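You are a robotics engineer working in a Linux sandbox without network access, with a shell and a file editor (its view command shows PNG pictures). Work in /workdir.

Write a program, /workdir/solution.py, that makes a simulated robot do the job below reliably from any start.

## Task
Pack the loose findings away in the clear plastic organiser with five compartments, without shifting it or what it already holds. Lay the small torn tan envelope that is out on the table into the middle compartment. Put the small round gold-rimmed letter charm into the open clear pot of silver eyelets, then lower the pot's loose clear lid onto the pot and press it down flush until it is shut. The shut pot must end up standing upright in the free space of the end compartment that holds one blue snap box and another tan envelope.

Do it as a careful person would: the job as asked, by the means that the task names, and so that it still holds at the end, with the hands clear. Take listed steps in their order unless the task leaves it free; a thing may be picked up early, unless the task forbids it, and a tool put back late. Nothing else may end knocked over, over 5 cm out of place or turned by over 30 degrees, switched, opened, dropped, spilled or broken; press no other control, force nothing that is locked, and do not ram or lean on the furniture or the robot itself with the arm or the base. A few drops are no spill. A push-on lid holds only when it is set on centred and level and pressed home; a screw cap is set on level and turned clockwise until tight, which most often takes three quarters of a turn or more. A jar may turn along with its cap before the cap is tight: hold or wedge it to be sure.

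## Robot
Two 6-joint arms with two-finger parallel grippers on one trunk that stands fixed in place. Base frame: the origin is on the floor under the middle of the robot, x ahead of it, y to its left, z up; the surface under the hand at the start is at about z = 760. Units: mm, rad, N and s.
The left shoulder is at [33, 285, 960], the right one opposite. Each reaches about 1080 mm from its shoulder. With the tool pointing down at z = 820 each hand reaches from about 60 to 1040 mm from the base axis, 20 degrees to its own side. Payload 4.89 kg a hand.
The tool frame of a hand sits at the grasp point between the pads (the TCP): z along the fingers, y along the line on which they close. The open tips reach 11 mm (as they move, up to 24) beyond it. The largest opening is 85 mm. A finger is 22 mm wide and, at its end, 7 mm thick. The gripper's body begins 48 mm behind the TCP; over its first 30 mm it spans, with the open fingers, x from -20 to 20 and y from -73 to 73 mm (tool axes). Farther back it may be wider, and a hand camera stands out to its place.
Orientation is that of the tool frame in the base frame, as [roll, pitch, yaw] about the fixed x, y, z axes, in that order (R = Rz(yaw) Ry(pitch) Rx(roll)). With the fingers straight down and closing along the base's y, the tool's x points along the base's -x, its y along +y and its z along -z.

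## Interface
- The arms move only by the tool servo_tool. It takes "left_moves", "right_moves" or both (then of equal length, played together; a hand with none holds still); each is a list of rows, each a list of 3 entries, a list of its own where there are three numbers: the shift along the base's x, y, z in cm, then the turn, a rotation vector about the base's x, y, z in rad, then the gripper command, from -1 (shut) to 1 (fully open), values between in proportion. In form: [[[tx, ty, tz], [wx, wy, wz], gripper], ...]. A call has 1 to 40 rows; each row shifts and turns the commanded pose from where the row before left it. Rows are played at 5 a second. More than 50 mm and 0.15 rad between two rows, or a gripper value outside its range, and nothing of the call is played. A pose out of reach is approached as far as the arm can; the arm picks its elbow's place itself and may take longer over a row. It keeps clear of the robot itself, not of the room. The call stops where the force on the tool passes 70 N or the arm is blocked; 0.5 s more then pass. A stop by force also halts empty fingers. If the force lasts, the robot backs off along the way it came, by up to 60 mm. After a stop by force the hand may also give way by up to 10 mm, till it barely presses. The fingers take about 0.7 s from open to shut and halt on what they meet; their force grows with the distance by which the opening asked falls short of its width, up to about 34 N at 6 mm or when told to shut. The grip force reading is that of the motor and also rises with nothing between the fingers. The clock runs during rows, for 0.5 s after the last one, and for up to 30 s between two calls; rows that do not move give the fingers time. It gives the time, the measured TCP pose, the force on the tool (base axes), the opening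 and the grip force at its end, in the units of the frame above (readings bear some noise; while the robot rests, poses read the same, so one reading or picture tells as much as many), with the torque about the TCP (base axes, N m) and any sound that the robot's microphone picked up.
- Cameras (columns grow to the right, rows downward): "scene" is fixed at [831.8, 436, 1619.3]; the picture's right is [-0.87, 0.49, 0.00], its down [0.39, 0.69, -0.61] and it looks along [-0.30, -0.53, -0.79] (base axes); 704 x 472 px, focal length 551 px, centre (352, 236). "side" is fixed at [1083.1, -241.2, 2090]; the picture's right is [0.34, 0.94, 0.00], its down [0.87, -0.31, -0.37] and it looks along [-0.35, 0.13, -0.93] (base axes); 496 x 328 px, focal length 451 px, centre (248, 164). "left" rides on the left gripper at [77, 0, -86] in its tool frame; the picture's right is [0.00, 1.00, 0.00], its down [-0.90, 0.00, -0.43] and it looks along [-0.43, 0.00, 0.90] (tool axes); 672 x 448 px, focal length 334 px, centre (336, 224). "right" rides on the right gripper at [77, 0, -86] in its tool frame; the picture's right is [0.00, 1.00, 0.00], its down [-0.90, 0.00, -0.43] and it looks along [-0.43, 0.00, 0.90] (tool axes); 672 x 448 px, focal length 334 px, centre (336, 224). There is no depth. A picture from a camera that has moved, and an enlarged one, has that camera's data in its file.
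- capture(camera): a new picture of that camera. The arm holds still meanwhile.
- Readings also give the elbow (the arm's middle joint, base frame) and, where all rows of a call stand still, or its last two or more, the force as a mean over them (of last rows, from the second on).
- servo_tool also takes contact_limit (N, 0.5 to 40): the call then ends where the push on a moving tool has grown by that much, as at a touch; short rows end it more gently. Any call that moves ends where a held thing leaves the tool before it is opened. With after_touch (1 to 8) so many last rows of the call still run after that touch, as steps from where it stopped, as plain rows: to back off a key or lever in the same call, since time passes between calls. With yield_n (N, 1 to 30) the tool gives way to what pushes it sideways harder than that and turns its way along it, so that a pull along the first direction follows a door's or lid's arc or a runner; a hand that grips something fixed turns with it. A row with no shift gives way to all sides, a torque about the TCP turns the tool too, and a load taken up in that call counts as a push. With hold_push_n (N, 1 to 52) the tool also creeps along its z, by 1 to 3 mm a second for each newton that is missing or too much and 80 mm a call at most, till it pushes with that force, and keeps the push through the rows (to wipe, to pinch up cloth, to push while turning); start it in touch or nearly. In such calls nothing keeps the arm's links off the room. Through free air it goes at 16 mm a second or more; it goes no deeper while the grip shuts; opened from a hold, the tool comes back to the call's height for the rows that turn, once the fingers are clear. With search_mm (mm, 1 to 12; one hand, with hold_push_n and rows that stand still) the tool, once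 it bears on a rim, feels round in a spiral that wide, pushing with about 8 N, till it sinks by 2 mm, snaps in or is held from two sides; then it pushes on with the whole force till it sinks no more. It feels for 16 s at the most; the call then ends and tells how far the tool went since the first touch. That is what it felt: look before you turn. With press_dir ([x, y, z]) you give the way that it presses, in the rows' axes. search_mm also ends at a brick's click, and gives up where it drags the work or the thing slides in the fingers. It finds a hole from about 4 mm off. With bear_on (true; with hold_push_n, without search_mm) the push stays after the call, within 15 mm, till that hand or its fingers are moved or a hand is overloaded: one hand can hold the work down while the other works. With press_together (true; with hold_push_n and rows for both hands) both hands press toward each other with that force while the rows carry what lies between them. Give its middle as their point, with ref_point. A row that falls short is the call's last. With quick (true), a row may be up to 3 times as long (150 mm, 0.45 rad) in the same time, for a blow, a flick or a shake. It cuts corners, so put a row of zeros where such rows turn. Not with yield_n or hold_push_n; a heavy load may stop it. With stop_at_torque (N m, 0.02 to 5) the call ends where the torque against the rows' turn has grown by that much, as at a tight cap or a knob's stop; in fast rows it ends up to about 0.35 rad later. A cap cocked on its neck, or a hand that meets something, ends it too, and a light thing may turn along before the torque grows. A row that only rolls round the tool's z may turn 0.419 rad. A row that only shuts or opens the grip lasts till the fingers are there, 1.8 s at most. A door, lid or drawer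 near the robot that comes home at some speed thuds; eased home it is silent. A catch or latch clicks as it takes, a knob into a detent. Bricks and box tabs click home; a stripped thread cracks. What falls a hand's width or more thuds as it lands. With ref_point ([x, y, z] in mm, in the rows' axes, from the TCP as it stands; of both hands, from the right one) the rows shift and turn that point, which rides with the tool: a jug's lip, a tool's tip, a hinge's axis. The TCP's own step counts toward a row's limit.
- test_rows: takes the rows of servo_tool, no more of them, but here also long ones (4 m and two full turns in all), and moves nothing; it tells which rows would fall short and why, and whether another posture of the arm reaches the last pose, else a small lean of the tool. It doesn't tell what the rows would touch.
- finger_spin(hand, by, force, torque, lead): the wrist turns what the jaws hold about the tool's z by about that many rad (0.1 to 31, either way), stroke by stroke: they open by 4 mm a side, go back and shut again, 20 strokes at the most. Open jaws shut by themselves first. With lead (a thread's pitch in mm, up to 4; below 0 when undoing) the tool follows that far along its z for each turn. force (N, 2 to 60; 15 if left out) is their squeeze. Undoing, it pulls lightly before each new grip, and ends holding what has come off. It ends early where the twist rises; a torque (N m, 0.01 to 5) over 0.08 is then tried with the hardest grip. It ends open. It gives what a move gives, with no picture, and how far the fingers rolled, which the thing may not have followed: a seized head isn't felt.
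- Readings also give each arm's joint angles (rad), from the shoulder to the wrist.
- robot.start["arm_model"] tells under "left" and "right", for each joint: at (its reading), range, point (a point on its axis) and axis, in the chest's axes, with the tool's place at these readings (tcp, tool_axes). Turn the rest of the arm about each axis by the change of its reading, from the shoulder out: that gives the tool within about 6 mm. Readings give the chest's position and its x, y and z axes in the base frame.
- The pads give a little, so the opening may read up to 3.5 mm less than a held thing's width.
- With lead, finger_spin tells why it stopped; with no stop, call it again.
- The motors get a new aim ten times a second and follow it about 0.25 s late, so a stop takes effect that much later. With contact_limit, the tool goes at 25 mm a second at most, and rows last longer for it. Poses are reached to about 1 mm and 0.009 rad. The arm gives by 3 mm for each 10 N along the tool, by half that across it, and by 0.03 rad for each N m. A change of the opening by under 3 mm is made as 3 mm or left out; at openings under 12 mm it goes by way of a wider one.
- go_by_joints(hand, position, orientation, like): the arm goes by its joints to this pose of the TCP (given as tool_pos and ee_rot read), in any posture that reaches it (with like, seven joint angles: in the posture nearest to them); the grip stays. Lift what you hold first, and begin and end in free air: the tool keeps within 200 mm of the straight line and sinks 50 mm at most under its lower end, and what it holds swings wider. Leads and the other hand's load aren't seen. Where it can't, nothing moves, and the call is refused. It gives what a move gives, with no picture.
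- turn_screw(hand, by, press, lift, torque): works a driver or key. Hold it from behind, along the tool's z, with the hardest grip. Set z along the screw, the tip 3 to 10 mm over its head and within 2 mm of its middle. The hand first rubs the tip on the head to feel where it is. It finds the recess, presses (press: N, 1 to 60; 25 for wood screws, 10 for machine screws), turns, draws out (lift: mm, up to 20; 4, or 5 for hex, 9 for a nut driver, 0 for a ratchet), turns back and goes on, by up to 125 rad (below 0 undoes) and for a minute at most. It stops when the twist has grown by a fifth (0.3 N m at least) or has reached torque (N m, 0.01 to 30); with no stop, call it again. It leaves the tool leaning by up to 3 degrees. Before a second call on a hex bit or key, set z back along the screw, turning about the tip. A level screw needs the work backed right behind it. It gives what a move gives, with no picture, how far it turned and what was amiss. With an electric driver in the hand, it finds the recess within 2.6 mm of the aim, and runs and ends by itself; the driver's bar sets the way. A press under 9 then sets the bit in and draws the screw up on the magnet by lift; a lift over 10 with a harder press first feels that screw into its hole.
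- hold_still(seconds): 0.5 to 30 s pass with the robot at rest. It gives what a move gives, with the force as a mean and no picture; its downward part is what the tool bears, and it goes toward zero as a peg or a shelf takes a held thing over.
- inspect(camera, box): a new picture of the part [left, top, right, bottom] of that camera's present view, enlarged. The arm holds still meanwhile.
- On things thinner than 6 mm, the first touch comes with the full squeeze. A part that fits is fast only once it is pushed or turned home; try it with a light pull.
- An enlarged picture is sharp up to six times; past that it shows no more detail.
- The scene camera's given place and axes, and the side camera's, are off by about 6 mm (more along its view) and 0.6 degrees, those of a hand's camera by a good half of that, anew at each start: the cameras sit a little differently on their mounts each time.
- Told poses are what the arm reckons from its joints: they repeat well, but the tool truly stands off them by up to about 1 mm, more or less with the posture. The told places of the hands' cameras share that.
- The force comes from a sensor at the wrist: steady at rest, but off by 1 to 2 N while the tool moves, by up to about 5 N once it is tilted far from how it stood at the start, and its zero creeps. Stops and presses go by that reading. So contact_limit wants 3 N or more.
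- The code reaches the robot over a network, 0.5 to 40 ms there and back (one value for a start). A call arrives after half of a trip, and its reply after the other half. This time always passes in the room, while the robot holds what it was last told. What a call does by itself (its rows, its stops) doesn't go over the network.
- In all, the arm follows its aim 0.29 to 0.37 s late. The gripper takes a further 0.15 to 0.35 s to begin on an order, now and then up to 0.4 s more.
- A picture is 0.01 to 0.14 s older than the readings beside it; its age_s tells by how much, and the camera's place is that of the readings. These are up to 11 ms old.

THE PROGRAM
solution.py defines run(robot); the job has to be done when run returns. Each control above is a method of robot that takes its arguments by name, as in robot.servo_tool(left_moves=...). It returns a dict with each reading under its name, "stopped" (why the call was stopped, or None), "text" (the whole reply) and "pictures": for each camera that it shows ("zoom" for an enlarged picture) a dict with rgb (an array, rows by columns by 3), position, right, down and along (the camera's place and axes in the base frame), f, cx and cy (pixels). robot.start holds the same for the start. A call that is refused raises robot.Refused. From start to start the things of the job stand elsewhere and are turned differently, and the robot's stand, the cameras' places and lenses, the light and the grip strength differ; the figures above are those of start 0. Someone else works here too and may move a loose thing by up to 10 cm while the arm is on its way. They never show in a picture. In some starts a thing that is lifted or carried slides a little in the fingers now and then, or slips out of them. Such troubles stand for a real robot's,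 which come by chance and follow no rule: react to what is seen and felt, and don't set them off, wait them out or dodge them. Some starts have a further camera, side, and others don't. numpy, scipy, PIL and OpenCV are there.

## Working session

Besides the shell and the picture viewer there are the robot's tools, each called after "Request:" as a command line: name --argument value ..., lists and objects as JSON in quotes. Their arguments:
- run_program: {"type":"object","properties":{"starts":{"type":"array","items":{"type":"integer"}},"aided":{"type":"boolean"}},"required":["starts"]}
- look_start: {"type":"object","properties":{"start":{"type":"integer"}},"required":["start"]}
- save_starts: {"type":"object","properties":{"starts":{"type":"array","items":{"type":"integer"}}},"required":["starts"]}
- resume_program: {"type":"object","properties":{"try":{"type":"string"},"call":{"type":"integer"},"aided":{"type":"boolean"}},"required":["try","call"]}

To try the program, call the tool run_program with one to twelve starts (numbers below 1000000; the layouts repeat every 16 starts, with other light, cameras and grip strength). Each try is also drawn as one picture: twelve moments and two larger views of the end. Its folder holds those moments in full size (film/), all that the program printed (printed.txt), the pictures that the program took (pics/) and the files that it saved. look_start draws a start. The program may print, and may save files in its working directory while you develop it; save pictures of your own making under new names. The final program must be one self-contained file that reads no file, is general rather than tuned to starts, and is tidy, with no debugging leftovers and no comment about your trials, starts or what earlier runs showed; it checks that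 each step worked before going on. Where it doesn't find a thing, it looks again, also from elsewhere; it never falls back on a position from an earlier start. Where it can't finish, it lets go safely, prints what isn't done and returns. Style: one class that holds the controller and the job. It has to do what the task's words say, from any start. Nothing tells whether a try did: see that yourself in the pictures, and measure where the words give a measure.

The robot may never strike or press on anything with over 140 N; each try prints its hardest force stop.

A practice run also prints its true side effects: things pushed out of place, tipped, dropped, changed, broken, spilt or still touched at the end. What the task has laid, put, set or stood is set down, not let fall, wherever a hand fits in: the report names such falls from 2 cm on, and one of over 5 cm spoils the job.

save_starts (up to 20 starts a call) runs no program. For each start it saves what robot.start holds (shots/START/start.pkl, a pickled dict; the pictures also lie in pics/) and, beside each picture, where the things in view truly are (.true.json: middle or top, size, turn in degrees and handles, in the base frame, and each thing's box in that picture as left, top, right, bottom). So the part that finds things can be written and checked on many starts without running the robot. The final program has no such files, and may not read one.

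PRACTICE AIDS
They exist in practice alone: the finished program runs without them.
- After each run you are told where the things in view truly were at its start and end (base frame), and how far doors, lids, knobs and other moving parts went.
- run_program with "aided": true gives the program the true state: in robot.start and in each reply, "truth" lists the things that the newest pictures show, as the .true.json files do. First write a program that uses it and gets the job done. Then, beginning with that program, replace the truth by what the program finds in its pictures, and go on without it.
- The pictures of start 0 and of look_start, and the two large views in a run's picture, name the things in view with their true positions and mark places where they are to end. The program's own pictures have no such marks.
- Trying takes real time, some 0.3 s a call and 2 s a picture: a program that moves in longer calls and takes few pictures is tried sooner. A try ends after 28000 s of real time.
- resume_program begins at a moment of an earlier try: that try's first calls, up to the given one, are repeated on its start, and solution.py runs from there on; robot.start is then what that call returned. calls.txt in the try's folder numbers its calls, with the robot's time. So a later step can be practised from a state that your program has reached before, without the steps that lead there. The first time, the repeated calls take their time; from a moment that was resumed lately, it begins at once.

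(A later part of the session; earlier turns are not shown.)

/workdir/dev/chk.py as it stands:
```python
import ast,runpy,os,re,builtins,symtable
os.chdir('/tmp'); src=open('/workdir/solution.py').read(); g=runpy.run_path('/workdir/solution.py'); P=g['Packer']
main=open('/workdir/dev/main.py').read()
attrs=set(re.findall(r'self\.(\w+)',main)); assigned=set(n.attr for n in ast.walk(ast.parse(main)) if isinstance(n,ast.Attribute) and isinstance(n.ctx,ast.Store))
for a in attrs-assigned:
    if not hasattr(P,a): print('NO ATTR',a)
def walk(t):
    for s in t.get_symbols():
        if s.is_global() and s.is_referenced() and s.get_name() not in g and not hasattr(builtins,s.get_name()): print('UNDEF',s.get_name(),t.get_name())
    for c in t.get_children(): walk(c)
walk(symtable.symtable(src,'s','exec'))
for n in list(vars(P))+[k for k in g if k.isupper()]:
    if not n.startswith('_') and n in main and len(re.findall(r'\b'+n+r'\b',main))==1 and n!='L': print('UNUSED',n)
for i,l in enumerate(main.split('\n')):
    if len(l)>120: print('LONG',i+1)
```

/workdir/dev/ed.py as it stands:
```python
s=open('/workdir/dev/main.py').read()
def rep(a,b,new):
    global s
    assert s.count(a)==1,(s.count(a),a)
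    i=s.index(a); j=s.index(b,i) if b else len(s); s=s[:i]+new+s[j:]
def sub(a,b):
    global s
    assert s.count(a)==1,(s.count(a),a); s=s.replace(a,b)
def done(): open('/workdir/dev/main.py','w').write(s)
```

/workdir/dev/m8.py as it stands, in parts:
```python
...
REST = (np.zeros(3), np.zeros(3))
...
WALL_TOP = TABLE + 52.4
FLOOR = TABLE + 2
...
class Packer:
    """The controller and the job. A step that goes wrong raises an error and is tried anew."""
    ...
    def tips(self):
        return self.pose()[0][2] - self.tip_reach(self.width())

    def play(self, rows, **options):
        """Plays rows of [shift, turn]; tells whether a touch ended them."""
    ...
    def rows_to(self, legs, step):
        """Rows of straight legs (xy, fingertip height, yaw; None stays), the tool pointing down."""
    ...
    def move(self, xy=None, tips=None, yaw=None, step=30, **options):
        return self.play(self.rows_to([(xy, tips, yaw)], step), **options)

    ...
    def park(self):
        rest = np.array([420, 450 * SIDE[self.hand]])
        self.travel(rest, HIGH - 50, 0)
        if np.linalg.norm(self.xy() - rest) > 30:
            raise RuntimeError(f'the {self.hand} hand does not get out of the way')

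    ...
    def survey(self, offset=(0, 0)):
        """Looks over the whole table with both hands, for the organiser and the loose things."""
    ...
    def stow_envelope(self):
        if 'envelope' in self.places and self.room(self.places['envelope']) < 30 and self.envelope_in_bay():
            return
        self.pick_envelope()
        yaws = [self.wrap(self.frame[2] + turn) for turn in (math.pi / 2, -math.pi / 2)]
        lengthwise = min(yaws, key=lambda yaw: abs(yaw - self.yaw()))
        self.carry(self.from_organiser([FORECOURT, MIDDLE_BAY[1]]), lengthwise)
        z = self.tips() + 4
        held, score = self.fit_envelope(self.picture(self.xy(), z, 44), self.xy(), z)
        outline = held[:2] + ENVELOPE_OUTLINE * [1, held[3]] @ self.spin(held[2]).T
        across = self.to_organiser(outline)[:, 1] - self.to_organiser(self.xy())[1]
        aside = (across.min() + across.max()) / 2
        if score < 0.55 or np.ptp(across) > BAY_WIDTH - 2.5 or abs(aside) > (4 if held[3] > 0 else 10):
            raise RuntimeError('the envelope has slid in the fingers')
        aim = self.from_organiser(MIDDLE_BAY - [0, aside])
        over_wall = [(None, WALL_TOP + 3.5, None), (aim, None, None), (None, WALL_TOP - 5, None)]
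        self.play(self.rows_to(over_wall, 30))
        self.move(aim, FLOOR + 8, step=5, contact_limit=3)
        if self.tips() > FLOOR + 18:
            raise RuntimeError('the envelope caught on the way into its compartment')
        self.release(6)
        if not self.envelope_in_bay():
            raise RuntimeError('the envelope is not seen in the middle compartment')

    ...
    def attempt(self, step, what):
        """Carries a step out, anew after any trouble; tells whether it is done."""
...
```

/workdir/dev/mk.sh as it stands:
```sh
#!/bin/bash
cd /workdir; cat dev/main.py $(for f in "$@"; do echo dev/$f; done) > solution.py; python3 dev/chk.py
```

Request:
run_program --starts '[134,135,136,137,138,139,140,141,142,143,144,145]'

```text
start 134: the program ran to its end; ended at 335 s after 186 calls; force stops 0; side effects: none; picture: runs/057_start134/film.png
truly, at the start (base frame, mm): torn envelope middle [511.0, -13.0, 765.0], turned 55.0 degrees; organiser third bay top [798.0, 49.0, 762.0], turned -90.0 degrees; letter charm middle [540.0, -158.0, 761.0], turned -100.0 degrees; eyelet pot middle [508.0, -216.0, 773.0], turned 123.0 degrees; organiser fifth bay top [798.0, -59.0, 762.0], turned -90.0 degrees; eyelet pot lid middle [603.0, -30.0, 762.0], turned -90.0 degrees; gem jar lid middle [729.0, 103.0, 782.0], turned -90.0 degrees; setting mat middle [780.0, -285.0, 761.0], turned -88.0 degrees; purple gem jar middle [742.0, 103.0, 782.0], turned -90.0 degrees; navy button middle [737.0, 161.0, 774.0], turned -70.0 degrees; brass button middle [736.0, 175.0, 774.0], turned -70.0 degrees; topaz gem jar middle [762.0, 103.0, 782.0], turned -90.0 degrees; green button middle [749.0, 182.0, 774.0], turned -70.0 degrees; brad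 box middle [749.0, 162.0, 767.0], turned -90.0 degrees; cream button middle [761.0, 162.0, 774.0], turned -70.0 degrees; ribbon slide middle [757.0, 48.0, 763.0], turned -90.0 degrees
truly, at the end (base frame, mm): torn envelope middle [781.0, 51.0, 770.0], turned 91.0 degrees; organiser third bay top [798.0, 49.0, 762.0], turned -90.0 degrees; letter charm middle [747.0, -60.0, 776.0], turned -101.0 degrees; eyelet pot middle [745.0, -58.0, 775.0], turned 120.0 degrees; organiser fifth bay top [797.0, -59.0, 762.0], turned -90.0 degrees
truly, parts that move: yellow setter grip slides from 0 (shut) to 40 (open) mm: -0 at the start, -0 to -0 on the way, -0 at the end; organiser lid turns from 0 (shut) to 144 (open) degrees: 144.1 at the start, 144.1 to 144.1 on the way, 144.1 at the end; red setter grip slides from 0 (shut) to 40 (open) mm: -0 at the start, -0 to -0 on the way, -0 at the end; teal setter grip slides from 0 (shut) to 40 (open) mm: -0 at the start, -0 to -0 on the way, -0 at the end
lay the envelope into the middle compartment: the fingers missed the envelope
All is packed.

start 135: the program ran to its end; ended at 343 s after 201 calls; force stops 0; side effects: none; picture: runs/057_start135/film.png
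truly, at the start (base frame, mm): torn envelope middle [661.0, 336.0, 765.0], turned -26.0 degrees; organiser third bay top [798.0, 99.0, 762.0], turned -90.0 degrees; letter charm middle [639.0, -279.0, 761.0], turned -29.0 degrees; eyelet pot middle [452.0, 35.0, 773.0], turned -31.0 degrees; organiser fifth bay top [798.0, -9.0, 762.0], turned -90.0 degrees; setting mat middle [780.0, -235.0, 761.0], turned -89.0 degrees; eyelet pot lid middle [603.0, 20.0, 762.0], turned -90.0 degrees; brass button middle [736.0, 225.0, 774.0], turned -70.0 degrees; navy button middle [737.0, 211.0, 774.0], turned -70.0 degrees; gem jar lid middle [729.0, 153.0, 782.0], turned -90.0 degrees; maroon button middle [760.0, 231.0, 774.0], turned -70.0 degrees; pewter flower snap box middle [805.0, -12.0, 773.0], turned -90.0 degrees; brad box middle [750.0, 212.0, 767.0], turned -90.0 degrees; cream button middle [761.0, 212.0, 774.0], turned -70.0 degrees; black button middle [771.0, 231.0, 773.0], turned -70.0 degrees; purple gem jar middle [742.0, 153.0, 782.0], turned -90.0 degrees
truly, at the end (base frame, mm): torn envelope middle [785.0, 99.0, 769.0], turned -89.0 degrees; organiser third bay top [798.0, 99.0, 762.0], turned -90.0 degrees; letter charm middle [742.0, -8.0, 776.0], turned -10.0 degrees; eyelet pot middle [745.0, -9.0, 775.0], turned -31.0 degrees; organiser fifth bay top [798.0, -9.0, 762.0], turned -90.0 degrees
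truly, parts that move: yellow setter grip slides from 0 (shut) to 40 (open) mm: -0 at the start, -0 to -0 on the way, -0 at the end; teal setter grip slides from 0 (shut) to 40 (open) mm: -0 at the start, -0 to -0 on the way, -0 at the end; red setter grip slides from 0 (shut) to 40 (open) mm: -0 at the start, -0 to -0 on the way, -0 at the end; organiser lid turns from 0 (shut) to 144 (open) degrees: 144.1 at the start, 144.1 to 144.1 on the way, 144.1 at the end; press lever turns from -48 (shut) to 1 (open) degrees: -48 at the start, -48 to -48 on the way, -48 at the end
lay the envelope into the middle compartment: the fingers missed the envelope
All is packed.

start 136: the program ran to its end; ended at 343 s after 197 calls; force stops 0; side effects: none; picture: runs/057_start136/film.png
truly, at the start (base frame, mm): torn envelope middle [529.0, 208.0, 765.0], turned 44.0 degrees; organiser third bay top [848.0, 99.0, 762.0], turned -90.0 degrees; letter charm middle [518.0, -346.0, 761.0], turned -103.0 degrees; eyelet pot middle [504.0, -19.0, 773.0], turned -177.0 degrees; organiser fifth bay top [848.0, -9.0, 762.0], turned -90.0 degrees; gem jar lid middle [779.0, 153.0, 782.0], turned -90.0 degrees; purple gem jar middle [792.0, 153.0, 782.0], turned -90.0 degrees; maroon button middle [810.0, 231.0, 774.0], turned -70.0 degrees; brad box middle [800.0, 212.0, 767.0], turned -90.0 degrees; cream button middle [811.0, 212.0, 774.0], turned -70.0 degrees; black button middle [821.0, 231.0, 773.0], turned -70.0 degrees; topaz gem jar middle [812.0, 153.0, 782.0], turned -90.0 degrees; eyelet pot lid middle [653.0, 20.0, 762.0], turned -90.0 degrees; amber gem jar middle [832.0, 153.0, 782.0], turned -90.0 degrees; ribbon slide middle [807.0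, 98.0, 763.0], turned -90.0 degrees; mauve gem jar middle [852.0, 153.0, 782.0], turned -90.0 degrees
truly, at the end (base frame, mm): torn envelope middle [833.0, 101.0, 770.0], turned 91.0 degrees; organiser third bay top [848.0, 99.0, 762.0], turned -90.0 degrees; letter charm middle [794.0, -8.0, 776.0], turned -102.0 degrees; eyelet pot middle [795.0, -10.0, 775.0], turned -178.0 degrees; organiser fifth bay top [848.0, -9.0, 762.0], turned -90.0 degrees
truly, parts that move: teal setter grip slides from 0 (shut) to 40 (open) mm: -0 at the start, -0 to -0 on the way, -0 at the end; yellow setter grip slides from 0 (shut) to 40 (open) mm: -0 at the start, -0 to -0 on the way, -0 at the end; bead scale tare button slides from 0 (shut) to 2 (open) mm: -0 at the start, -0 to -0 on the way, -0 at the end; organiser lid turns from 0 (shut) to 144 (open) degrees: 144.1 at the start, 144.1 to 144.1 on the way, 144.1 at the end
put the charm into the pot: the fingers missed the charm
All is packed.

start 137: the program ran to its end; ended at 321 s after 179 calls; force stops 0; side effects: torn envelope was let fall 4 cm into its place; picture: runs/057_start137/film.png
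truly, at the start (base frame, mm): torn envelope middle [476.0, 288.0, 765.0], turned 126.0 degrees; organiser third bay top [748.0, 49.0, 762.0], turned -90.0 degrees; letter charm middle [670.0, -426.0, 761.0], turned -4.0 degrees; eyelet pot middle [444.0, -255.0, 773.0], turned -60.0 degrees; organiser fifth bay top [748.0, -59.0, 762.0], turned -90.0 degrees; brass button middle [686.0, 175.0, 774.0], turned -70.0 degrees; gem jar lid middle [679.0, 103.0, 782.0], turned -90.0 degrees; green button middle [699.0, 182.0, 774.0], turned -70.0 degrees; purple gem jar middle [692.0, 103.0, 782.0], turned -90.0 degrees; maroon button middle [710.0, 182.0, 774.0], turned -70.0 degrees; cream button middle [711.0, 162.0, 774.0], turned -70.0 degrees; brad box middle [699.0, 162.0, 767.0], turned -90.0 degrees; topaz gem jar middle [712.0, 103.0, 782.0], turned -90.0 degrees; black button middle [721.0, 182.0, 773.0], turned -70.0 degrees; amber gem jar middle [732.0, 103.0, 782.0], turned -90.0 degrees; mauve gem jar middle [752.0, 103.0, 782.0], turned -90.0 degrees
truly, at the end (base frame, mm): torn envelope middle [731.0, 56.0, 768.0], turned 104.0 degrees; organiser third bay top [748.0, 49.0, 762.0], turned -90.0 degrees; letter charm middle [696.0, -55.0, 776.0], turned 1.0 degrees; eyelet pot middle [697.0, -59.0, 775.0], turned -70.0 degrees; organiser fifth bay top [748.0, -59.0, 762.0], turned -90.0 degrees; press lever middle [801.0, 540.0, 902.0], turned to -48.0 degrees (shut -48.0, open 1.0)
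truly, parts that move: press lever turns from -48 (shut) to 1 (open) degrees: -48 at the start, -48 to -48 on the way, -48 at the end; yellow setter grip slides from 0 (shut) to 40 (open) mm: -0 at the start, -0 to -0 on the way, -0 at the end; organiser lid turns from 0 (shut) to 144 (open) degrees: 144.1 at the start, 144.1 to 144.1 on the way, 144.1 at the end; red setter grip slides from 0 (shut) to 40 (open) mm: -0 at the start, -0 to -0 on the way, -0 at the end; teal setter grip slides from 0 (shut) to 40 (open) mm: -0 at the start, -0 to -0 on the way, -0 at the end; bead scale tare button slides from 0 (shut) to 2 (open) mm: -0 at the start, -0 to -0 on the way, -0 at the end
lay the envelope into the middle compartment: the envelope slipped out of the fingers
All is packed.

start 138: the program ran to its end; ended at 318 s after 168 calls; force stops 0; side effects: none; picture: runs/057_start138/film.png
truly, at the start (base frame, mm): torn envelope middle [600.0, 350.0, 765.0], turned -121.0 degrees; organiser third bay top [848.0, 99.0, 762.0], turned -90.0 degrees; letter charm middle [815.0, -83.0, 761.0], turned -112.0 degrees; eyelet pot middle [589.0, -313.0, 773.0], turned -18.0 degrees; organiser fifth bay top [848.0, -9.0, 762.0], turned -90.0 degrees; eyelet pot lid middle [653.0, 20.0, 762.0], turned -90.0 degrees; gem jar lid middle [779.0, 153.0, 782.0], turned -90.0 degrees; purple gem jar middle [792.0, 153.0, 782.0], turned -90.0 degrees; navy button middle [787.0, 211.0, 774.0], turned -70.0 degrees; brass button middle [786.0, 225.0, 774.0], turned -70.0 degrees; topaz gem jar middle [812.0, 153.0, 782.0], turned -90.0 degrees; brad box middle [799.0, 212.0, 767.0], turned -90.0 degrees; cream button middle [811.0, 212.0, 774.0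], turned -70.0 degrees; ribbon slide middle [807.0, 98.0, 763.0], turned -90.0 degrees; maroon button middle [810.0, 232.0, 774.0], turned -70.0 degrees; gold star snap box middle [807.0, 45.0, 773.0], turned -91.0 degrees
truly, at the end (base frame, mm): torn envelope middle [836.0, 99.0, 769.0], turned -89.0 degrees; organiser third bay top [848.0, 99.0, 762.0], turned -90.0 degrees; letter charm middle [790.0, -8.0, 776.0], turned -138.0 degrees; eyelet pot middle [796.0, -10.0, 775.0], turned -21.0 degrees; organiser fifth bay top [848.0, -9.0, 762.0], turned -90.0 degrees
truly, parts that move: teal setter grip slides from 0 (shut) to 40 (open) mm: -0 at the start, -0 to -0 on the way, -0 at the end; yellow setter grip slides from 0 (shut) to 40 (open) mm: -0 at the start, -0 to -0 on the way, -0 at the end; press lever turns from -48 (shut) to 1 (open) degrees: -48 at the start, -48 to -48 on the way, -48 at the end; organiser lid turns from 0 (shut) to 144 (open) degrees: 144.1 at the start, 144.1 to 144.1 on the way, 144.1 at the end; bead scale tare button slides from 0 (shut) to 2 (open) mm: -0 at the start, -0 to -0 on the way, -0 at the end
put the charm into the pot: the charm slipped out of the fingers
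All is packed.

start 139: the program ran to its end; ended at 316 s after 172 calls; force stops 0; side effects: none; picture: runs/057_start139/film.png
truly, at the start (base frame, mm): torn envelope middle [460.0, 310.0, 765.0], turned 64.0 degrees; organiser third bay top [798.0, 149.0, 762.0], turned -90.0 degrees; letter charm middle [687.0, 39.0, 761.0], turned 151.0 degrees; eyelet pot middle [478.0, 116.0, 773.0], turned 31.0 degrees; organiser fifth bay top [798.0, 41.0, 762.0], turned -90.0 degrees; eyelet pot lid middle [603.0, 70.0, 762.0], turned -90.0 degrees; brass button middle [736.0, 275.0, 774.0], turned -70.0 degrees; gem jar lid middle [729.0, 203.0, 782.0], turned -90.0 degrees; maroon button middle [760.0, 282.0, 774.0], turned -70.0 degrees; gold star snap box middle [757.0, 95.0, 773.0], turned -91.0 degrees; brad box middle [749.0, 262.0, 767.0], turned -90.0 degrees; cream button middle [761.0, 262.0, 774.0], turned -70.0 degrees; pewter flower snap box middle [805.0, 38.0, 773.0], turned -90.0 degrees; setting mat middle [780.0, -185.0, 761.0], turned -88.0 degrees; black button middle [771.0, 282.0, 773.0], turned -70.0 degrees; purple gem jar middle [742.0, 203.0, 782.0], turned -90.0 degrees
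truly, at the end (base frame, mm): torn envelope middle [781.0, 149.0, 769.0], turned 89.0 degrees; organiser third bay top [798.0, 149.0, 762.0], turned -90.0 degrees; letter charm middle [743.0, 41.0, 776.0], turned 167.0 degrees; eyelet pot middle [745.0, 43.0, 775.0], turned 27.0 degrees; organiser fifth bay top [798.0, 41.0, 762.0], turned -90.0 degrees
truly, parts that move: teal setter grip slides from 0 (shut) to 40 (open) mm: -0 at the start, -0 to -0 on the way, -0 at the end; yellow setter grip slides from 0 (shut) to 40 (open) mm: -0 at the start, -0 to -0 on the way, -0 at the end; organiser lid turns from 0 (shut) to 144 (open) degrees: 144.1 at the start, 144.1 to 144.1 on the way, 144.1 at the end; red setter grip slides from 0 (shut) to 40 (open) mm: -0 at the start, -0 to -0 on the way, -0 at the end
All is packed.

start 140: the program ran to its end; ended at 324 s after 193 calls; force stops 0; side effects: none; picture: runs/057_start140/film.png
truly, at the start (base frame, mm): torn envelope middle [570.0, 227.0, 765.0], turned -16.0 degrees; organiser third bay top [798.0, 99.0, 762.0], turned -90.0 degrees; letter charm middle [545.0, 11.0, 761.0], turned 77.0 degrees; eyelet pot middle [506.0, 113.0, 773.0], turned -39.0 degrees; organiser fifth bay top [798.0, -9.0, 762.0], turned -90.0 degrees; eyelet pot lid middle [603.0, 20.0, 762.0], turned -90.0 degrees; brass button middle [736.0, 225.0, 774.0], turned -70.0 degrees; maroon button middle [760.0, 231.0, 774.0], turned -70.0 degrees; brad box middle [750.0, 212.0, 767.0], turned -90.0 degrees; black button middle [771.0, 231.0, 773.0], turned -70.0 degrees; cream button middle [761.0, 212.0, 774.0], turned -70.0 degrees; gem jar lid middle [729.0, 153.0, 782.0], turned -90.0 degrees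; setting mat middle [780.0, -235.0, 761.0], turned -89.0 degrees; purple gem jar middle [742.0, 153.0, 782.0], turned -90.0 degrees; gold star snap box middle [757.0, 45.0, 773.0], turned -91.0 degrees; pewter flower snap box middle [805.0, -12.0, 773.0], turned -90.0 degrees
truly, at the end (base frame, mm): torn envelope middle [785.0, 97.0, 769.0], turned -90.0 degrees; organiser third bay top [798.0, 99.0, 762.0], turned -90.0 degrees; letter charm middle [743.0, -4.0, 776.0], turned 74.0 degrees; eyelet pot middle [745.0, -8.0, 775.0], turned -39.0 degrees; organiser fifth bay top [798.0, -9.0, 762.0], turned -90.0 degrees
truly, parts that move: yellow setter grip slides from 0 (shut) to 40 (open) mm: -0 at the start, -0 to -0 on the way, -0 at the end; teal setter grip slides from 0 (shut) to 40 (open) mm: -0 at the start, -0 to -0 on the way, -0 at the end; red setter grip slides from 0 (shut) to 40 (open) mm: -0 at the start, -0 to -0 on the way, -0 at the end; organiser lid turns from 0 (shut) to 144 (open) degrees: 144.1 at the start, 144.1 to 144.2 on the way, 144.2 at the end
lay the envelope into the middle compartment: the fingers missed the envelope
All is packed.

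start 141: the program ran to its end; ended at 315 s after 171 calls; force stops 0; side effects: none; picture: runs/057_start141/film.png
truly, at the start (base frame, mm): torn envelope middle [476.0, -11.0, 765.0], turned 38.0 degrees; organiser third bay top [798.0, 99.0, 762.0], turned -90.0 degrees; letter charm middle [613.0, -314.0, 761.0], turned -83.0 degrees; eyelet pot middle [490.0, -186.0, 773.0], turned 70.0 degrees; organiser fifth bay top [798.0, -9.0, 762.0], turned -90.0 degrees; gem jar lid middle [729.0, 153.0, 782.0], turned -90.0 degrees; purple gem jar middle [742.0, 153.0, 782.0], turned -90.0 degrees; brass button middle [736.0, 225.0, 774.0], turned -70.0 degrees; green button middle [749.0, 232.0, 774.0], turned -70.0 degrees; topaz gem jar middle [762.0, 153.0, 782.0], turned -90.0 degrees; eyelet pot lid middle [603.0, 20.0, 762.0], turned -90.0 degrees; cream button middle [761.0, 212.0, 774.0], turned -70.0 degrees; brad box middle [750.0, 212.0, 767.0], turned -90.0 degrees; maroon button middle [760.0, 231.0, 774.0], turned -70.0 degrees; setting mat middle [780.0, -235.0, 761.0], turned -89.0 degrees; amber gem jar middle [782.0, 153.0, 782.0], turned -90.0 degrees
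truly, at the end (base frame, mm): torn envelope middle [783.0, 100.0, 770.0], turned 91.0 degrees; organiser third bay top [798.0, 99.0, 762.0], turned -90.0 degrees; letter charm middle [745.0, -12.0, 776.0], turned -65.0 degrees; eyelet pot middle [745.0, -10.0, 775.0], turned 69.0 degrees; organiser fifth bay top [798.0, -9.0, 762.0], turned -90.0 degrees
truly, parts that move: yellow setter grip slides from 0 (shut) to 40 (open) mm: -0 at the start, -0 to -0 on the way, -0 at the end; teal setter grip slides from 0 (shut) to 40 (open) mm: -0 at the start, -0 to -0 on the way, -0 at the end; red setter grip slides from 0 (shut) to 40 (open) mm: -0 at the start, -0 to -0 on the way, -0 at the end; organiser lid turns from 0 (shut) to 144 (open) degrees: 144.1 at the start, 144.1 to 144.1 on the way, 144.1 at the end
All is packed.

start 142: the program ran to its end; ended at 330 s after 193 calls; force stops 0; side effects: envelope torn was dropped, not set down; torn envelope was let fall 5 cm into its place; picture: runs/057_start142/film.png
truly, at the start (base frame, mm): torn envelope middle [715.0, 331.0, 765.0], turned -165.0 degrees; organiser third bay top [798.0, 99.0, 762.0], turned -90.0 degrees; letter charm middle [621.0, -172.0, 761.0], turned -3.0 degrees; eyelet pot middle [485.0, -260.0, 773.0], turned -25.0 degrees; organiser fifth bay top [798.0, -9.0, 762.0], turned -90.0 degrees; eyelet pot lid middle [603.0, 20.0, 762.0], turned -90.0 degrees; gem jar lid middle [729.0, 153.0, 782.0], turned -90.0 degrees; purple gem jar middle [742.0, 153.0, 782.0], turned -90.0 degrees; setting mat middle [780.0, -235.0, 761.0], turned -89.0 degrees; brass button middle [736.0, 225.0, 774.0], turned -70.0 degrees; topaz gem jar middle [762.0, 153.0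, 782.0], turned -90.0 degrees; brad box middle [750.0, 212.0, 767.0], turned -90.0 degrees; cream button middle [761.0, 212.0, 774.0], turned -70.0 degrees; ribbon slide middle [757.0, 98.0, 763.0], turned -90.0 degrees; maroon button middle [760.0, 231.0, 774.0], turned -70.0 degrees; gold star snap box middle [757.0, 45.0, 773.0], turned -91.0 degrees
truly, at the end (base frame, mm): torn envelope middle [779.0, 99.0, 768.0], turned -87.0 degrees; organiser third bay top [798.0, 99.0, 762.0], turned -90.0 degrees; letter charm middle [741.0, -8.0, 776.0], turned 16.0 degrees; eyelet pot middle [745.0, -9.0, 775.0], turned -26.0 degrees; organiser fifth bay top [798.0, -9.0, 762.0], turned -90.0 degrees
truly, parts that move: yellow setter grip slides from 0 (shut) to 40 (open) mm: -0 at the start, -0 to -0 on the way, -0 at the end; teal setter grip slides from 0 (shut) to 40 (open) mm: -0 at the start, -0 to -0 on the way, -0 at the end; red setter grip slides from 0 (shut) to 40 (open) mm: -0 at the start, -0 to -0 on the way, -0 at the end; organiser lid turns from 0 (shut) to 144 (open) degrees: 144.1 at the start, 144.1 to 144.1 on the way, 144.1 at the end; press lever turns from -48 (shut) to 1 (open) degrees: -48 at the start, -48 to -48 on the way, -48 at the end
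lay the envelope into the middle compartment: the envelope slipped out of the fingers
shut the pot: the lid slipped out of the fingers
All is packed.

start 143: the program ran to its end; ended at 329 s after 189 calls; force stops 0; side effects: none; picture: runs/057_start143/film.png
truly, at the start (base frame, mm): torn envelope middle [544.0, 99.0, 765.0], turned 133.0 degrees; organiser third bay top [748.0, 99.0, 762.0], turned -90.0 degrees; letter charm middle [498.0, -359.0, 761.0], turned -93.0 degrees; eyelet pot middle [413.0, -111.0, 773.0], turned 25.0 degrees; organiser fifth bay top [748.0, -9.0, 762.0], turned -90.0 degrees; gem jar lid middle [679.0, 153.0, 782.0], turned -90.0 degrees; setting mat middle [730.0, -235.0, 761.0], turned -89.0 degrees; purple gem jar middle [692.0, 153.0, 782.0], turned -90.0 degrees; eyelet pot lid middle [553.0, 20.0, 762.0], turned -90.0 degrees; topaz gem jar middle [712.0, 153.0, 782.0], turned -90.0 degrees; brass button middle [686.0, 225.0, 774.0], turned -70.0 degrees; green button middle [699.0, 232.0, 774.0], turned -70.0 degrees; cream button middle [711.0, 212.0, 774.0], turned -70.0 degrees; amber gem jar middle [732.0, 153.0, 782.0], turned -90.0 degrees; brad box middle [700.0, 212.0, 767.0], turned -90.0 degrees; maroon button middle [710.0, 231.0, 774.0], turned -70.0 degrees
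truly, at the end (base frame, mm): torn envelope middle [732.0, 100.0, 770.0], turned 92.0 degrees; organiser third bay top [748.0, 99.0, 762.0], turned -90.0 degrees; letter charm middle [693.0, -10.0, 776.0], turned -100.0 degrees; eyelet pot middle [697.0, -9.0, 775.0], turned 24.0 degrees; organiser fifth bay top [748.0, -9.0, 762.0], turned -90.0 degrees
truly, parts that move: yellow setter grip slides from 0 (shut) to 40 (open) mm: -0 at the start, -0 to -0 on the way, -0 at the end; organiser lid turns from 0 (shut) to 144 (open) degrees: 144.1 at the start, 144.1 to 144.1 on the way, 144.1 at the end; red setter grip slides from 0 (shut) to 40 (open) mm: -0 at the start, -0 to -0 on the way, -0 at the end; teal setter grip slides from 0 (shut) to 40 (open) mm: -0 at the start, -0 to -0 on the way, -0 at the end; bead scale tare button slides from 0 (shut) to 2 (open) mm: -0 at the start, -0 to -0 on the way, -0 at the end
lay the envelope into the middle compartment: the fingers missed the envelope
All is packed.

start 144: the program ran to its end; ended at 365 s after 202 calls; force stops 0; side effects: none; picture: runs/057_start144/film.png
truly, at the start (base frame, mm): torn envelope middle [640.0, 207.0, 765.0], turned -179.0 degrees; organiser third bay top [848.0, 49.0, 762.0], turned -90.0 degrees; letter charm middle [665.0, -416.0, 761.0], turned 137.0 degrees; eyelet pot middle [651.0, -109.0, 773.0], turned 40.0 degrees; organiser fifth bay top [848.0, -59.0, 762.0], turned -90.0 degrees; gem jar lid middle [779.0, 103.0, 782.0], turned -90.0 degrees; eyelet pot lid middle [653.0, -30.0, 762.0], turned -90.0 degrees; brass button middle [786.0, 175.0, 774.0], turned -70.0 degrees; purple gem jar middle [792.0, 103.0, 782.0], turned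 -90.0 degrees; brad box middle [799.0, 162.0, 767.0], turned -90.0 degrees; maroon button middle [810.0, 181.0, 774.0], turned -70.0 degrees; cream button middle [811.0, 162.0, 774.0], turned -70.0 degrees; topaz gem jar middle [812.0, 103.0, 782.0], turned -90.0 degrees; black button middle [821.0, 181.0, 773.0], turned -70.0 degrees; amber gem jar middle [832.0, 103.0, 782.0], turned -90.0 degrees; ribbon slide middle [807.0, 48.0, 763.0], turned -90.0 degrees
truly, at the end (base frame, mm): torn envelope middle [836.0, 49.0, 769.0], turned -89.0 degrees; organiser third bay top [848.0, 49.0, 762.0], turned -90.0 degrees; letter charm middle [793.0, -60.0, 776.0], turned 143.0 degrees; eyelet pot middle [796.0, -57.0, 775.0], turned 42.0 degrees; organiser fifth bay top [848.0, -59.0, 762.0], turned -90.0 degrees
truly, parts that move: yellow setter grip slides from 0 (shut) to 40 (open) mm: -0 at the start, -0 to -0 on the way, -0 at the end; teal setter grip slides from 0 (shut) to 40 (open) mm: -0 at the start, -0 to -0 on the way, -0 at the end; bead scale tare button slides from 0 (shut) to 2 (open) mm: -0 at the start, -0 to -0 on the way, -0 at the end; organiser lid turns from 0 (shut) to 144 (open) degrees: 144.1 at the start, 144.1 to 144.1 on the way, 144.1 at the end
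lay the envelope into the middle compartment: the envelope slipped out of the fingers
lay the envelope into the middle compartment: the envelope slipped out of the fingers
All is packed.

start 145: the program ran to its end; ended at 340 s after 201 calls; force stops 0; side effects: none; picture: runs/057_start145/film.png
truly, at the start (base frame, mm): torn envelope middle [489.0, 112.0, 765.0], turned -169.0 degrees; organiser third bay top [798.0, 99.0, 762.0], turned -90.0 degrees; letter charm middle [458.0, -351.0, 761.0], turned 69.0 degrees; eyelet pot middle [669.0, -41.0, 773.0], turned -94.0 degrees; organiser fifth bay top [798.0, -9.0, 762.0], turned -90.0 degrees; gem jar lid middle [729.0, 153.0, 782.0], turned -90.0 degrees; eyelet pot lid middle [603.0, 20.0, 762.0], turned -90.0 degrees; brass button middle [736.0, 225.0, 774.0], turned -70.0 degrees; navy button middle [737.0, 211.0, 774.0], turned -70.0 degrees; setting mat middle [780.0, -235.0, 761.0], turned -89.0 degrees; purple gem jar middle [742.0, 153.0, 782.0], turned -90.0 degrees; maroon button middle [760.0, 231.0, 774.0], turned -70.0 degrees; brad box middle [750.0, 212.0, 767.0], turned -90.0 degrees; cream button middle [761.0, 212.0, 774.0], turned -70.0 degrees; topaz gem jar middle [762.0, 153.0, 782.0], turned -90.0 degrees; black button middle [771.0, 231.0, 773.0], turned -70.0 degrees
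truly, at the end (base frame, mm): torn envelope middle [785.0, 99.0, 769.0], turned -89.0 degrees; organiser third bay top [798.0, 99.0, 762.0], turned -90.0 degrees; letter charm middle [746.0, -5.0, 776.0], turned 78.0 degrees; eyelet pot middle [746.0, -9.0, 775.0], turned -93.0 degrees; organiser fifth bay top [798.0, -9.0, 762.0], turned -90.0 degrees
truly, parts that move: yellow setter grip slides from 0 (shut) to 40 (open) mm: -0 at the start, -0 to -0 on the way, -0 at the end; teal setter grip slides from 0 (shut) to 40 (open) mm: -0 at the start, -0 to -0 on the way, -0 at the end; red setter grip slides from 0 (shut) to 40 (open) mm: -0 at the start, -0 to -0 on the way, -0 at the end; organiser lid turns from 0 (shut) to 144 (open) degrees: 144.1 at the start, 144.1 to 144.1 on the way, 144.1 at the end
put the charm into the pot: the fingers missed the charm
All is packed.
```

```bash
cd /workdir; ls runs/057_start142 runs/057_start142/film; cat runs/057_start142/printed.txt; sed -n 40,75p runs/057_start142/calls.txt | tr '\n' ';'; echo; sed -n 40,70p runs/057_start137/calls.txt | tr '\n' ';'
```

```text
runs/057_start142:
calls.txt
film
film.png
pics
printed.txt
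solution.py

runs/057_start142/film:
00_0s.png
01_16s.png
02_51s.png
03_74s.png
04_94s.png
05_120s.png
06_136s.png
07_169s.png
08_205s.png
09_240s.png
10_283s.png
11_330s.png
lay the envelope into the middle compartment: the envelope slipped out of the fingers
shut the pot: the lid slipped out of the fingers
All is packed.
40 83.4 s servo_tool;41 84.7 s servo_tool;42 87.7 s servo_tool;43 89.7 s servo_tool;44 90.7 s servo_tool;45 92.3 s servo_tool;46 93.9 s servo_tool;47 95.1 s servo_tool;48 100.3 s servo_tool;49 100.3 s inspect;50 104.1 s servo_tool;51 105.3 s servo_tool;52 112.3 s servo_tool;53 112.3 s inspect;54 114.9 s servo_tool;55 119.7 s servo_tool;56 120.9 s servo_tool;57 125.2 s servo_tool;58 125.2 s inspect;59 128.5 s servo_tool;60 128.5 s inspect;61 133.4 s servo_tool;62 133.4 s inspect;63 136.2 s servo_tool;64 136.2 s inspect;65 143.1 s servo_tool;66 143.1 s inspect;67 146.0 s servo_tool;68 146.0 s inspect;69 151.0 s servo_tool;70 151.0 s inspect;71 153.7 s servo_tool;72 153.7 s inspect;73 159.0 s servo_tool;74 159.0 s inspect;75 159.1 s inspect;
```

View /workdir/runs/057_start142/film.png

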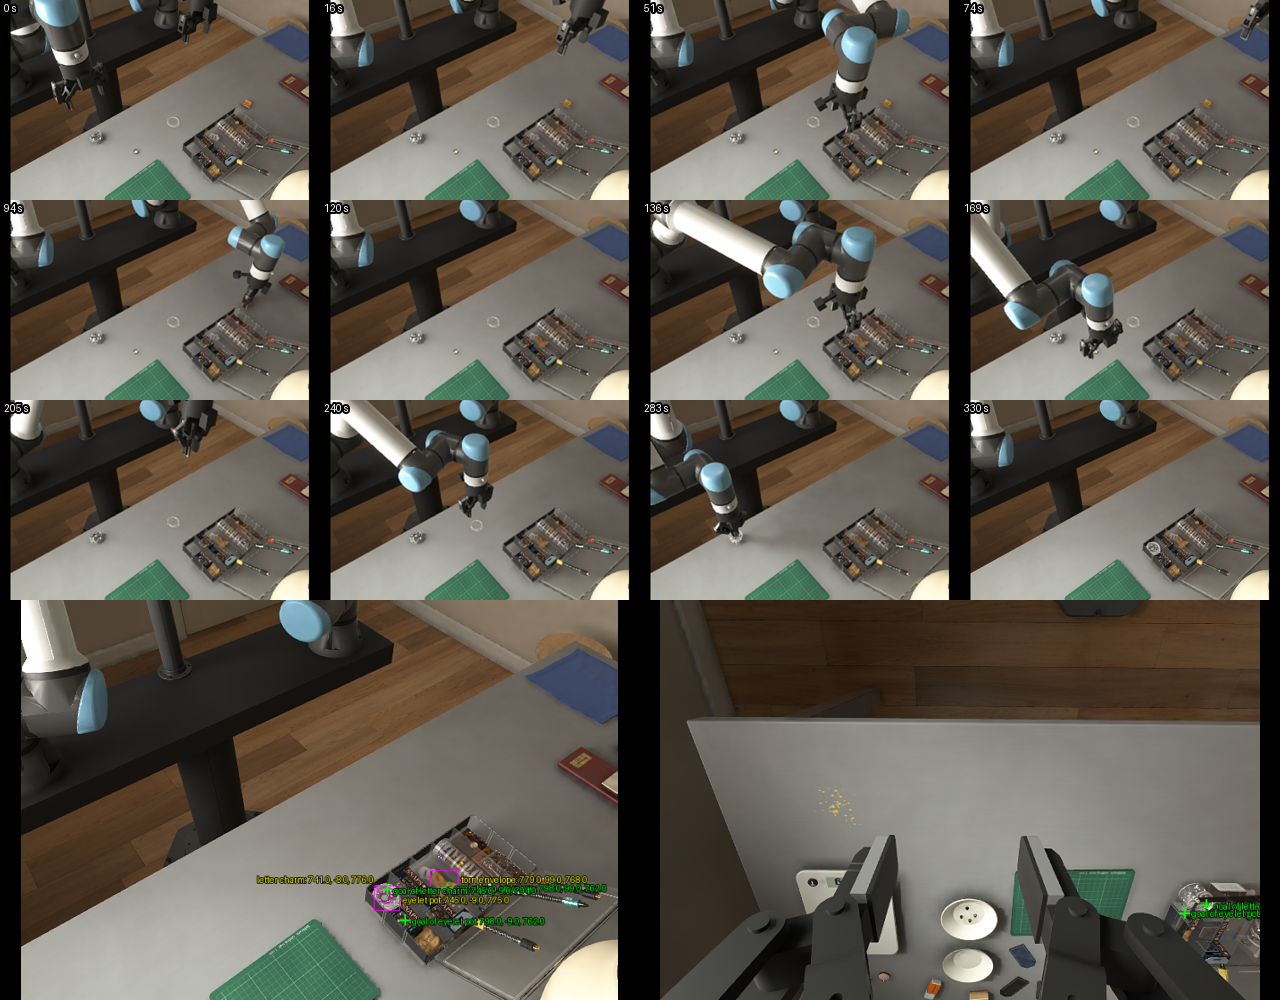

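```bash
cd /workdir && grep -l "envelope caught" runs/*/printed.txt; cat > solution.py <<'E'
import numpy as np
def run(robot):
    def go(rows):
        r=robot.servo_tool(left_moves=[[list(s),[0,0,0],1] for s in rows]); return np.array(r['left_tool_pos']), r['clock']
    go([[2,-1,-3]]*6+[[0,0,0]]*5)
    for name,d in (('x',[3,0,0]),('x',[-3,0,0]),('x5',[4.9,0,0]),('x5',[-4.9,0,0])):
        for rest in (0,1):
            a,t0=go([[0,0,0]]*3)
            s=np.array(d)*(1 if rest==0 else -1)
            b,t1=go([s.tolist()]*4+[[0,0,0]]*rest)
            c=np.array(robot.hold_still(seconds=1.5)['left_tool_pos'])
            print(name,rest,round(t1-t0,2),'short of aim',np.round(a+s*40-b,2),'later',np.round(c-b,2))
    for rest in (0,1):
        a,t0=go([[0,0,0]]*3)
        b,t1=go([[0,0,3.6*(2*rest-1)]]+[[0,0,0]]*rest)
        c=np.array(robot.hold_still(seconds=1.5)['left_tool_pos'])
        print('z',rest,round(t1-t0,2),np.round(b-a,2),np.round(c-b,2))
E
```

```text
runs/028_start2/printed.txt
runs/028_start6/printed.txt
```

Request:
run_program --starts '[0]' --aided true

```text
start 0: the program ran to its end; ended at 50 s after 31 calls; force stops 0; side effects: none; picture: runs/058_start0/film.png
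truly, at the start (base frame, mm): torn envelope middle [640.0, 207.0, 765.0], turned -179.0 degrees; organiser third bay top [848.0, 49.0, 762.0], turned -90.0 degrees; letter charm middle [665.0, -416.0, 761.0], turned 137.0 degrees; eyelet pot middle [651.0, -109.0, 773.0], turned 40.0 degrees; organiser fifth bay top [848.0, -59.0, 762.0], turned -90.0 degrees; setting mat middle [830.0, -285.0, 761.0], turned -89.0 degrees; gem jar lid middle [779.0, 103.0, 782.0], turned -90.0 degrees; brass button middle [786.0, 175.0, 774.0], turned -70.0 degrees; navy button middle [787.0, 161.0, 774.0], turned -70.0 degrees; eyelet pot lid middle [653.0, -30.0, 762.0], turned -90.0 degrees; purple gem jar middle [792.0, 103.0, 782.0], turned -90.0 degrees
truly, at the end (base frame, mm): torn envelope middle [640.0, 207.0, 765.0], turned -179.0 degrees; organiser third bay top [848.0, 49.0, 762.0], turned -90.0 degrees; letter charm middle [665.0, -416.0, 761.0], turned 137.0 degrees; eyelet pot middle [651.0, -109.0, 773.0], turned 40.0 degrees; organiser fifth bay top [848.0, -59.0, 762.0], turned -90.0 degrees; gem jar lid middle [779.0, 103.0, 782.0], turned -90.0 degrees; navy button middle [787.0, 161.0, 774.0], turned -70.0 degrees; purple gem jar middle [792.0, 103.0, 782.0], turned -90.0 degrees; brass button middle [786.0, 175.0, 774.0], turned -70.0 degrees; brad box middle [799.0, 162.0, 767.0], turned -90.0 degrees; topaz gem jar middle [812.0, 103.0, 782.0], turned -90.0 degrees; cream button middle [811.0, 162.0, 774.0], turned -70.0 degrees; maroon button middle [810.0, 181.0, 774.0], turned -70.0 degrees; eyelet pot lid middle [653.0, -30.0, 762.0], turned -90.0 degrees; black button middle [821.0, 181.0, 773.0], turned -70.0 degrees; amber gem jar middle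 [832.0, 103.0, 782.0], turned -90.0 degrees
truly, parts that move: teal setter grip slides from 0 (shut) to 40 (open) mm: -0 at the start, -0 to -0 on the way, -0 at the end
x 0 1.5 short of aim [-0.1  0.   0.1] later [ 0.3 -0.1  0.2]
x 1 1.6 short of aim [ 0.5 -0.1 -0.4] later [ 0.1  0.  -0.1]
x 0 1.5 short of aim [-0.2  0.3  0.4] later [ 0.1 -0.2 -0.2]
x 1 1.7 short of aim [ 0.  -0.8 -0.1] later [ 0.1 -0.2 -0.1]
x5 0 1.4 short of aim [ 0.2  0.3 -0.2] later [0.2 0.  0.2]
x5 1 1.7 short of aim [ 0.1 -0.6  0.6] later [ 0.3 -0.1  0. ]
x5 0 1.5 short of aim [ 1.   0.  -0.5] later [0.7 0.  0.4]
x5 1 1.7 short of aim [-0.2  0.3  1. ] later [-0.2 -0.1  0.1]
z 0 0.8 [  0.6  -0.3 -35.5] [-0.2  0.   0.1]
z 1 1.1 [-0.3  0.1 35.6] [ 0.  -0.1  0. ]
```

```bash
cd /workdir && python3 - <<'E'
import sys; sys.path.insert(0,'dev')
from ed import *
rep("        over_wall = [(None, WALL_TOP + 3.5","            raise RuntimeError('the envelope caught",
"""        over_wall = self.rows_to([(None, WALL_TOP + 6, None), (aim, None, None)], 49)[:-1]
        sink = ([0, 0, FLOOR + 18 - (WALL_TOP + 6)], np.zeros(3))
        self.play(over_wall + [sink, REST])
        if self.move(aim, FLOOR + 8, step=5, contact_limit=3) and self.tips() > FLOOR + 14:
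""")
done()
E
dev/mk.sh; grep -n -A12 "aim = self.from_organiser(MIDDLE_BAY" solution.py; cp solution.py dev/m9.py
cat > dev/x10.py <<'E'

def run(robot):
    p=Packer(robot); p.survey()
    _m=Packer.move
    def m(self,*a,**k):
        before=self.tips(); r=_m(self,*a,**k)
        if len(a)>1 and a[1]==FLOOR+8: print('in bay',round(before-FLOOR,1),r,round(self.tips()-FLOOR,1),self.state[self.hand+'_force'])
        return r
    Packer.move=m
    print(p.attempt(p.stow_envelope,'env')); p.park()
E
dev/mk.sh x10.py
```

```text
867:        aim = self.from_organiser(MIDDLE_BAY - [0, aside])
868-        over_wall = self.rows_to([(None, WALL_TOP + 6, None), (aim, None, None)], 49)[:-1]
869-        sink = ([0, 0, FLOOR + 18 - (WALL_TOP + 6)], np.zeros(3))
870-        self.play(over_wall + [sink, REST])
871-        if self.move(aim, FLOOR + 8, step=5, contact_limit=3) and self.tips() > FLOOR + 14:
872-            raise RuntimeError('the envelope caught on the way into its compartment')
873-        self.release(6)
874-        if not self.envelope_in_bay():
875-            raise RuntimeError('the envelope is not seen in the middle compartment')
876-
877-    def charm_in_pot(self):
878-        pot, pic = self.locate('pot', 'right')
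879-        return self.best_spot(pic, 'charm', pot, TABLE + 14, 15)[1] > 0.2
```

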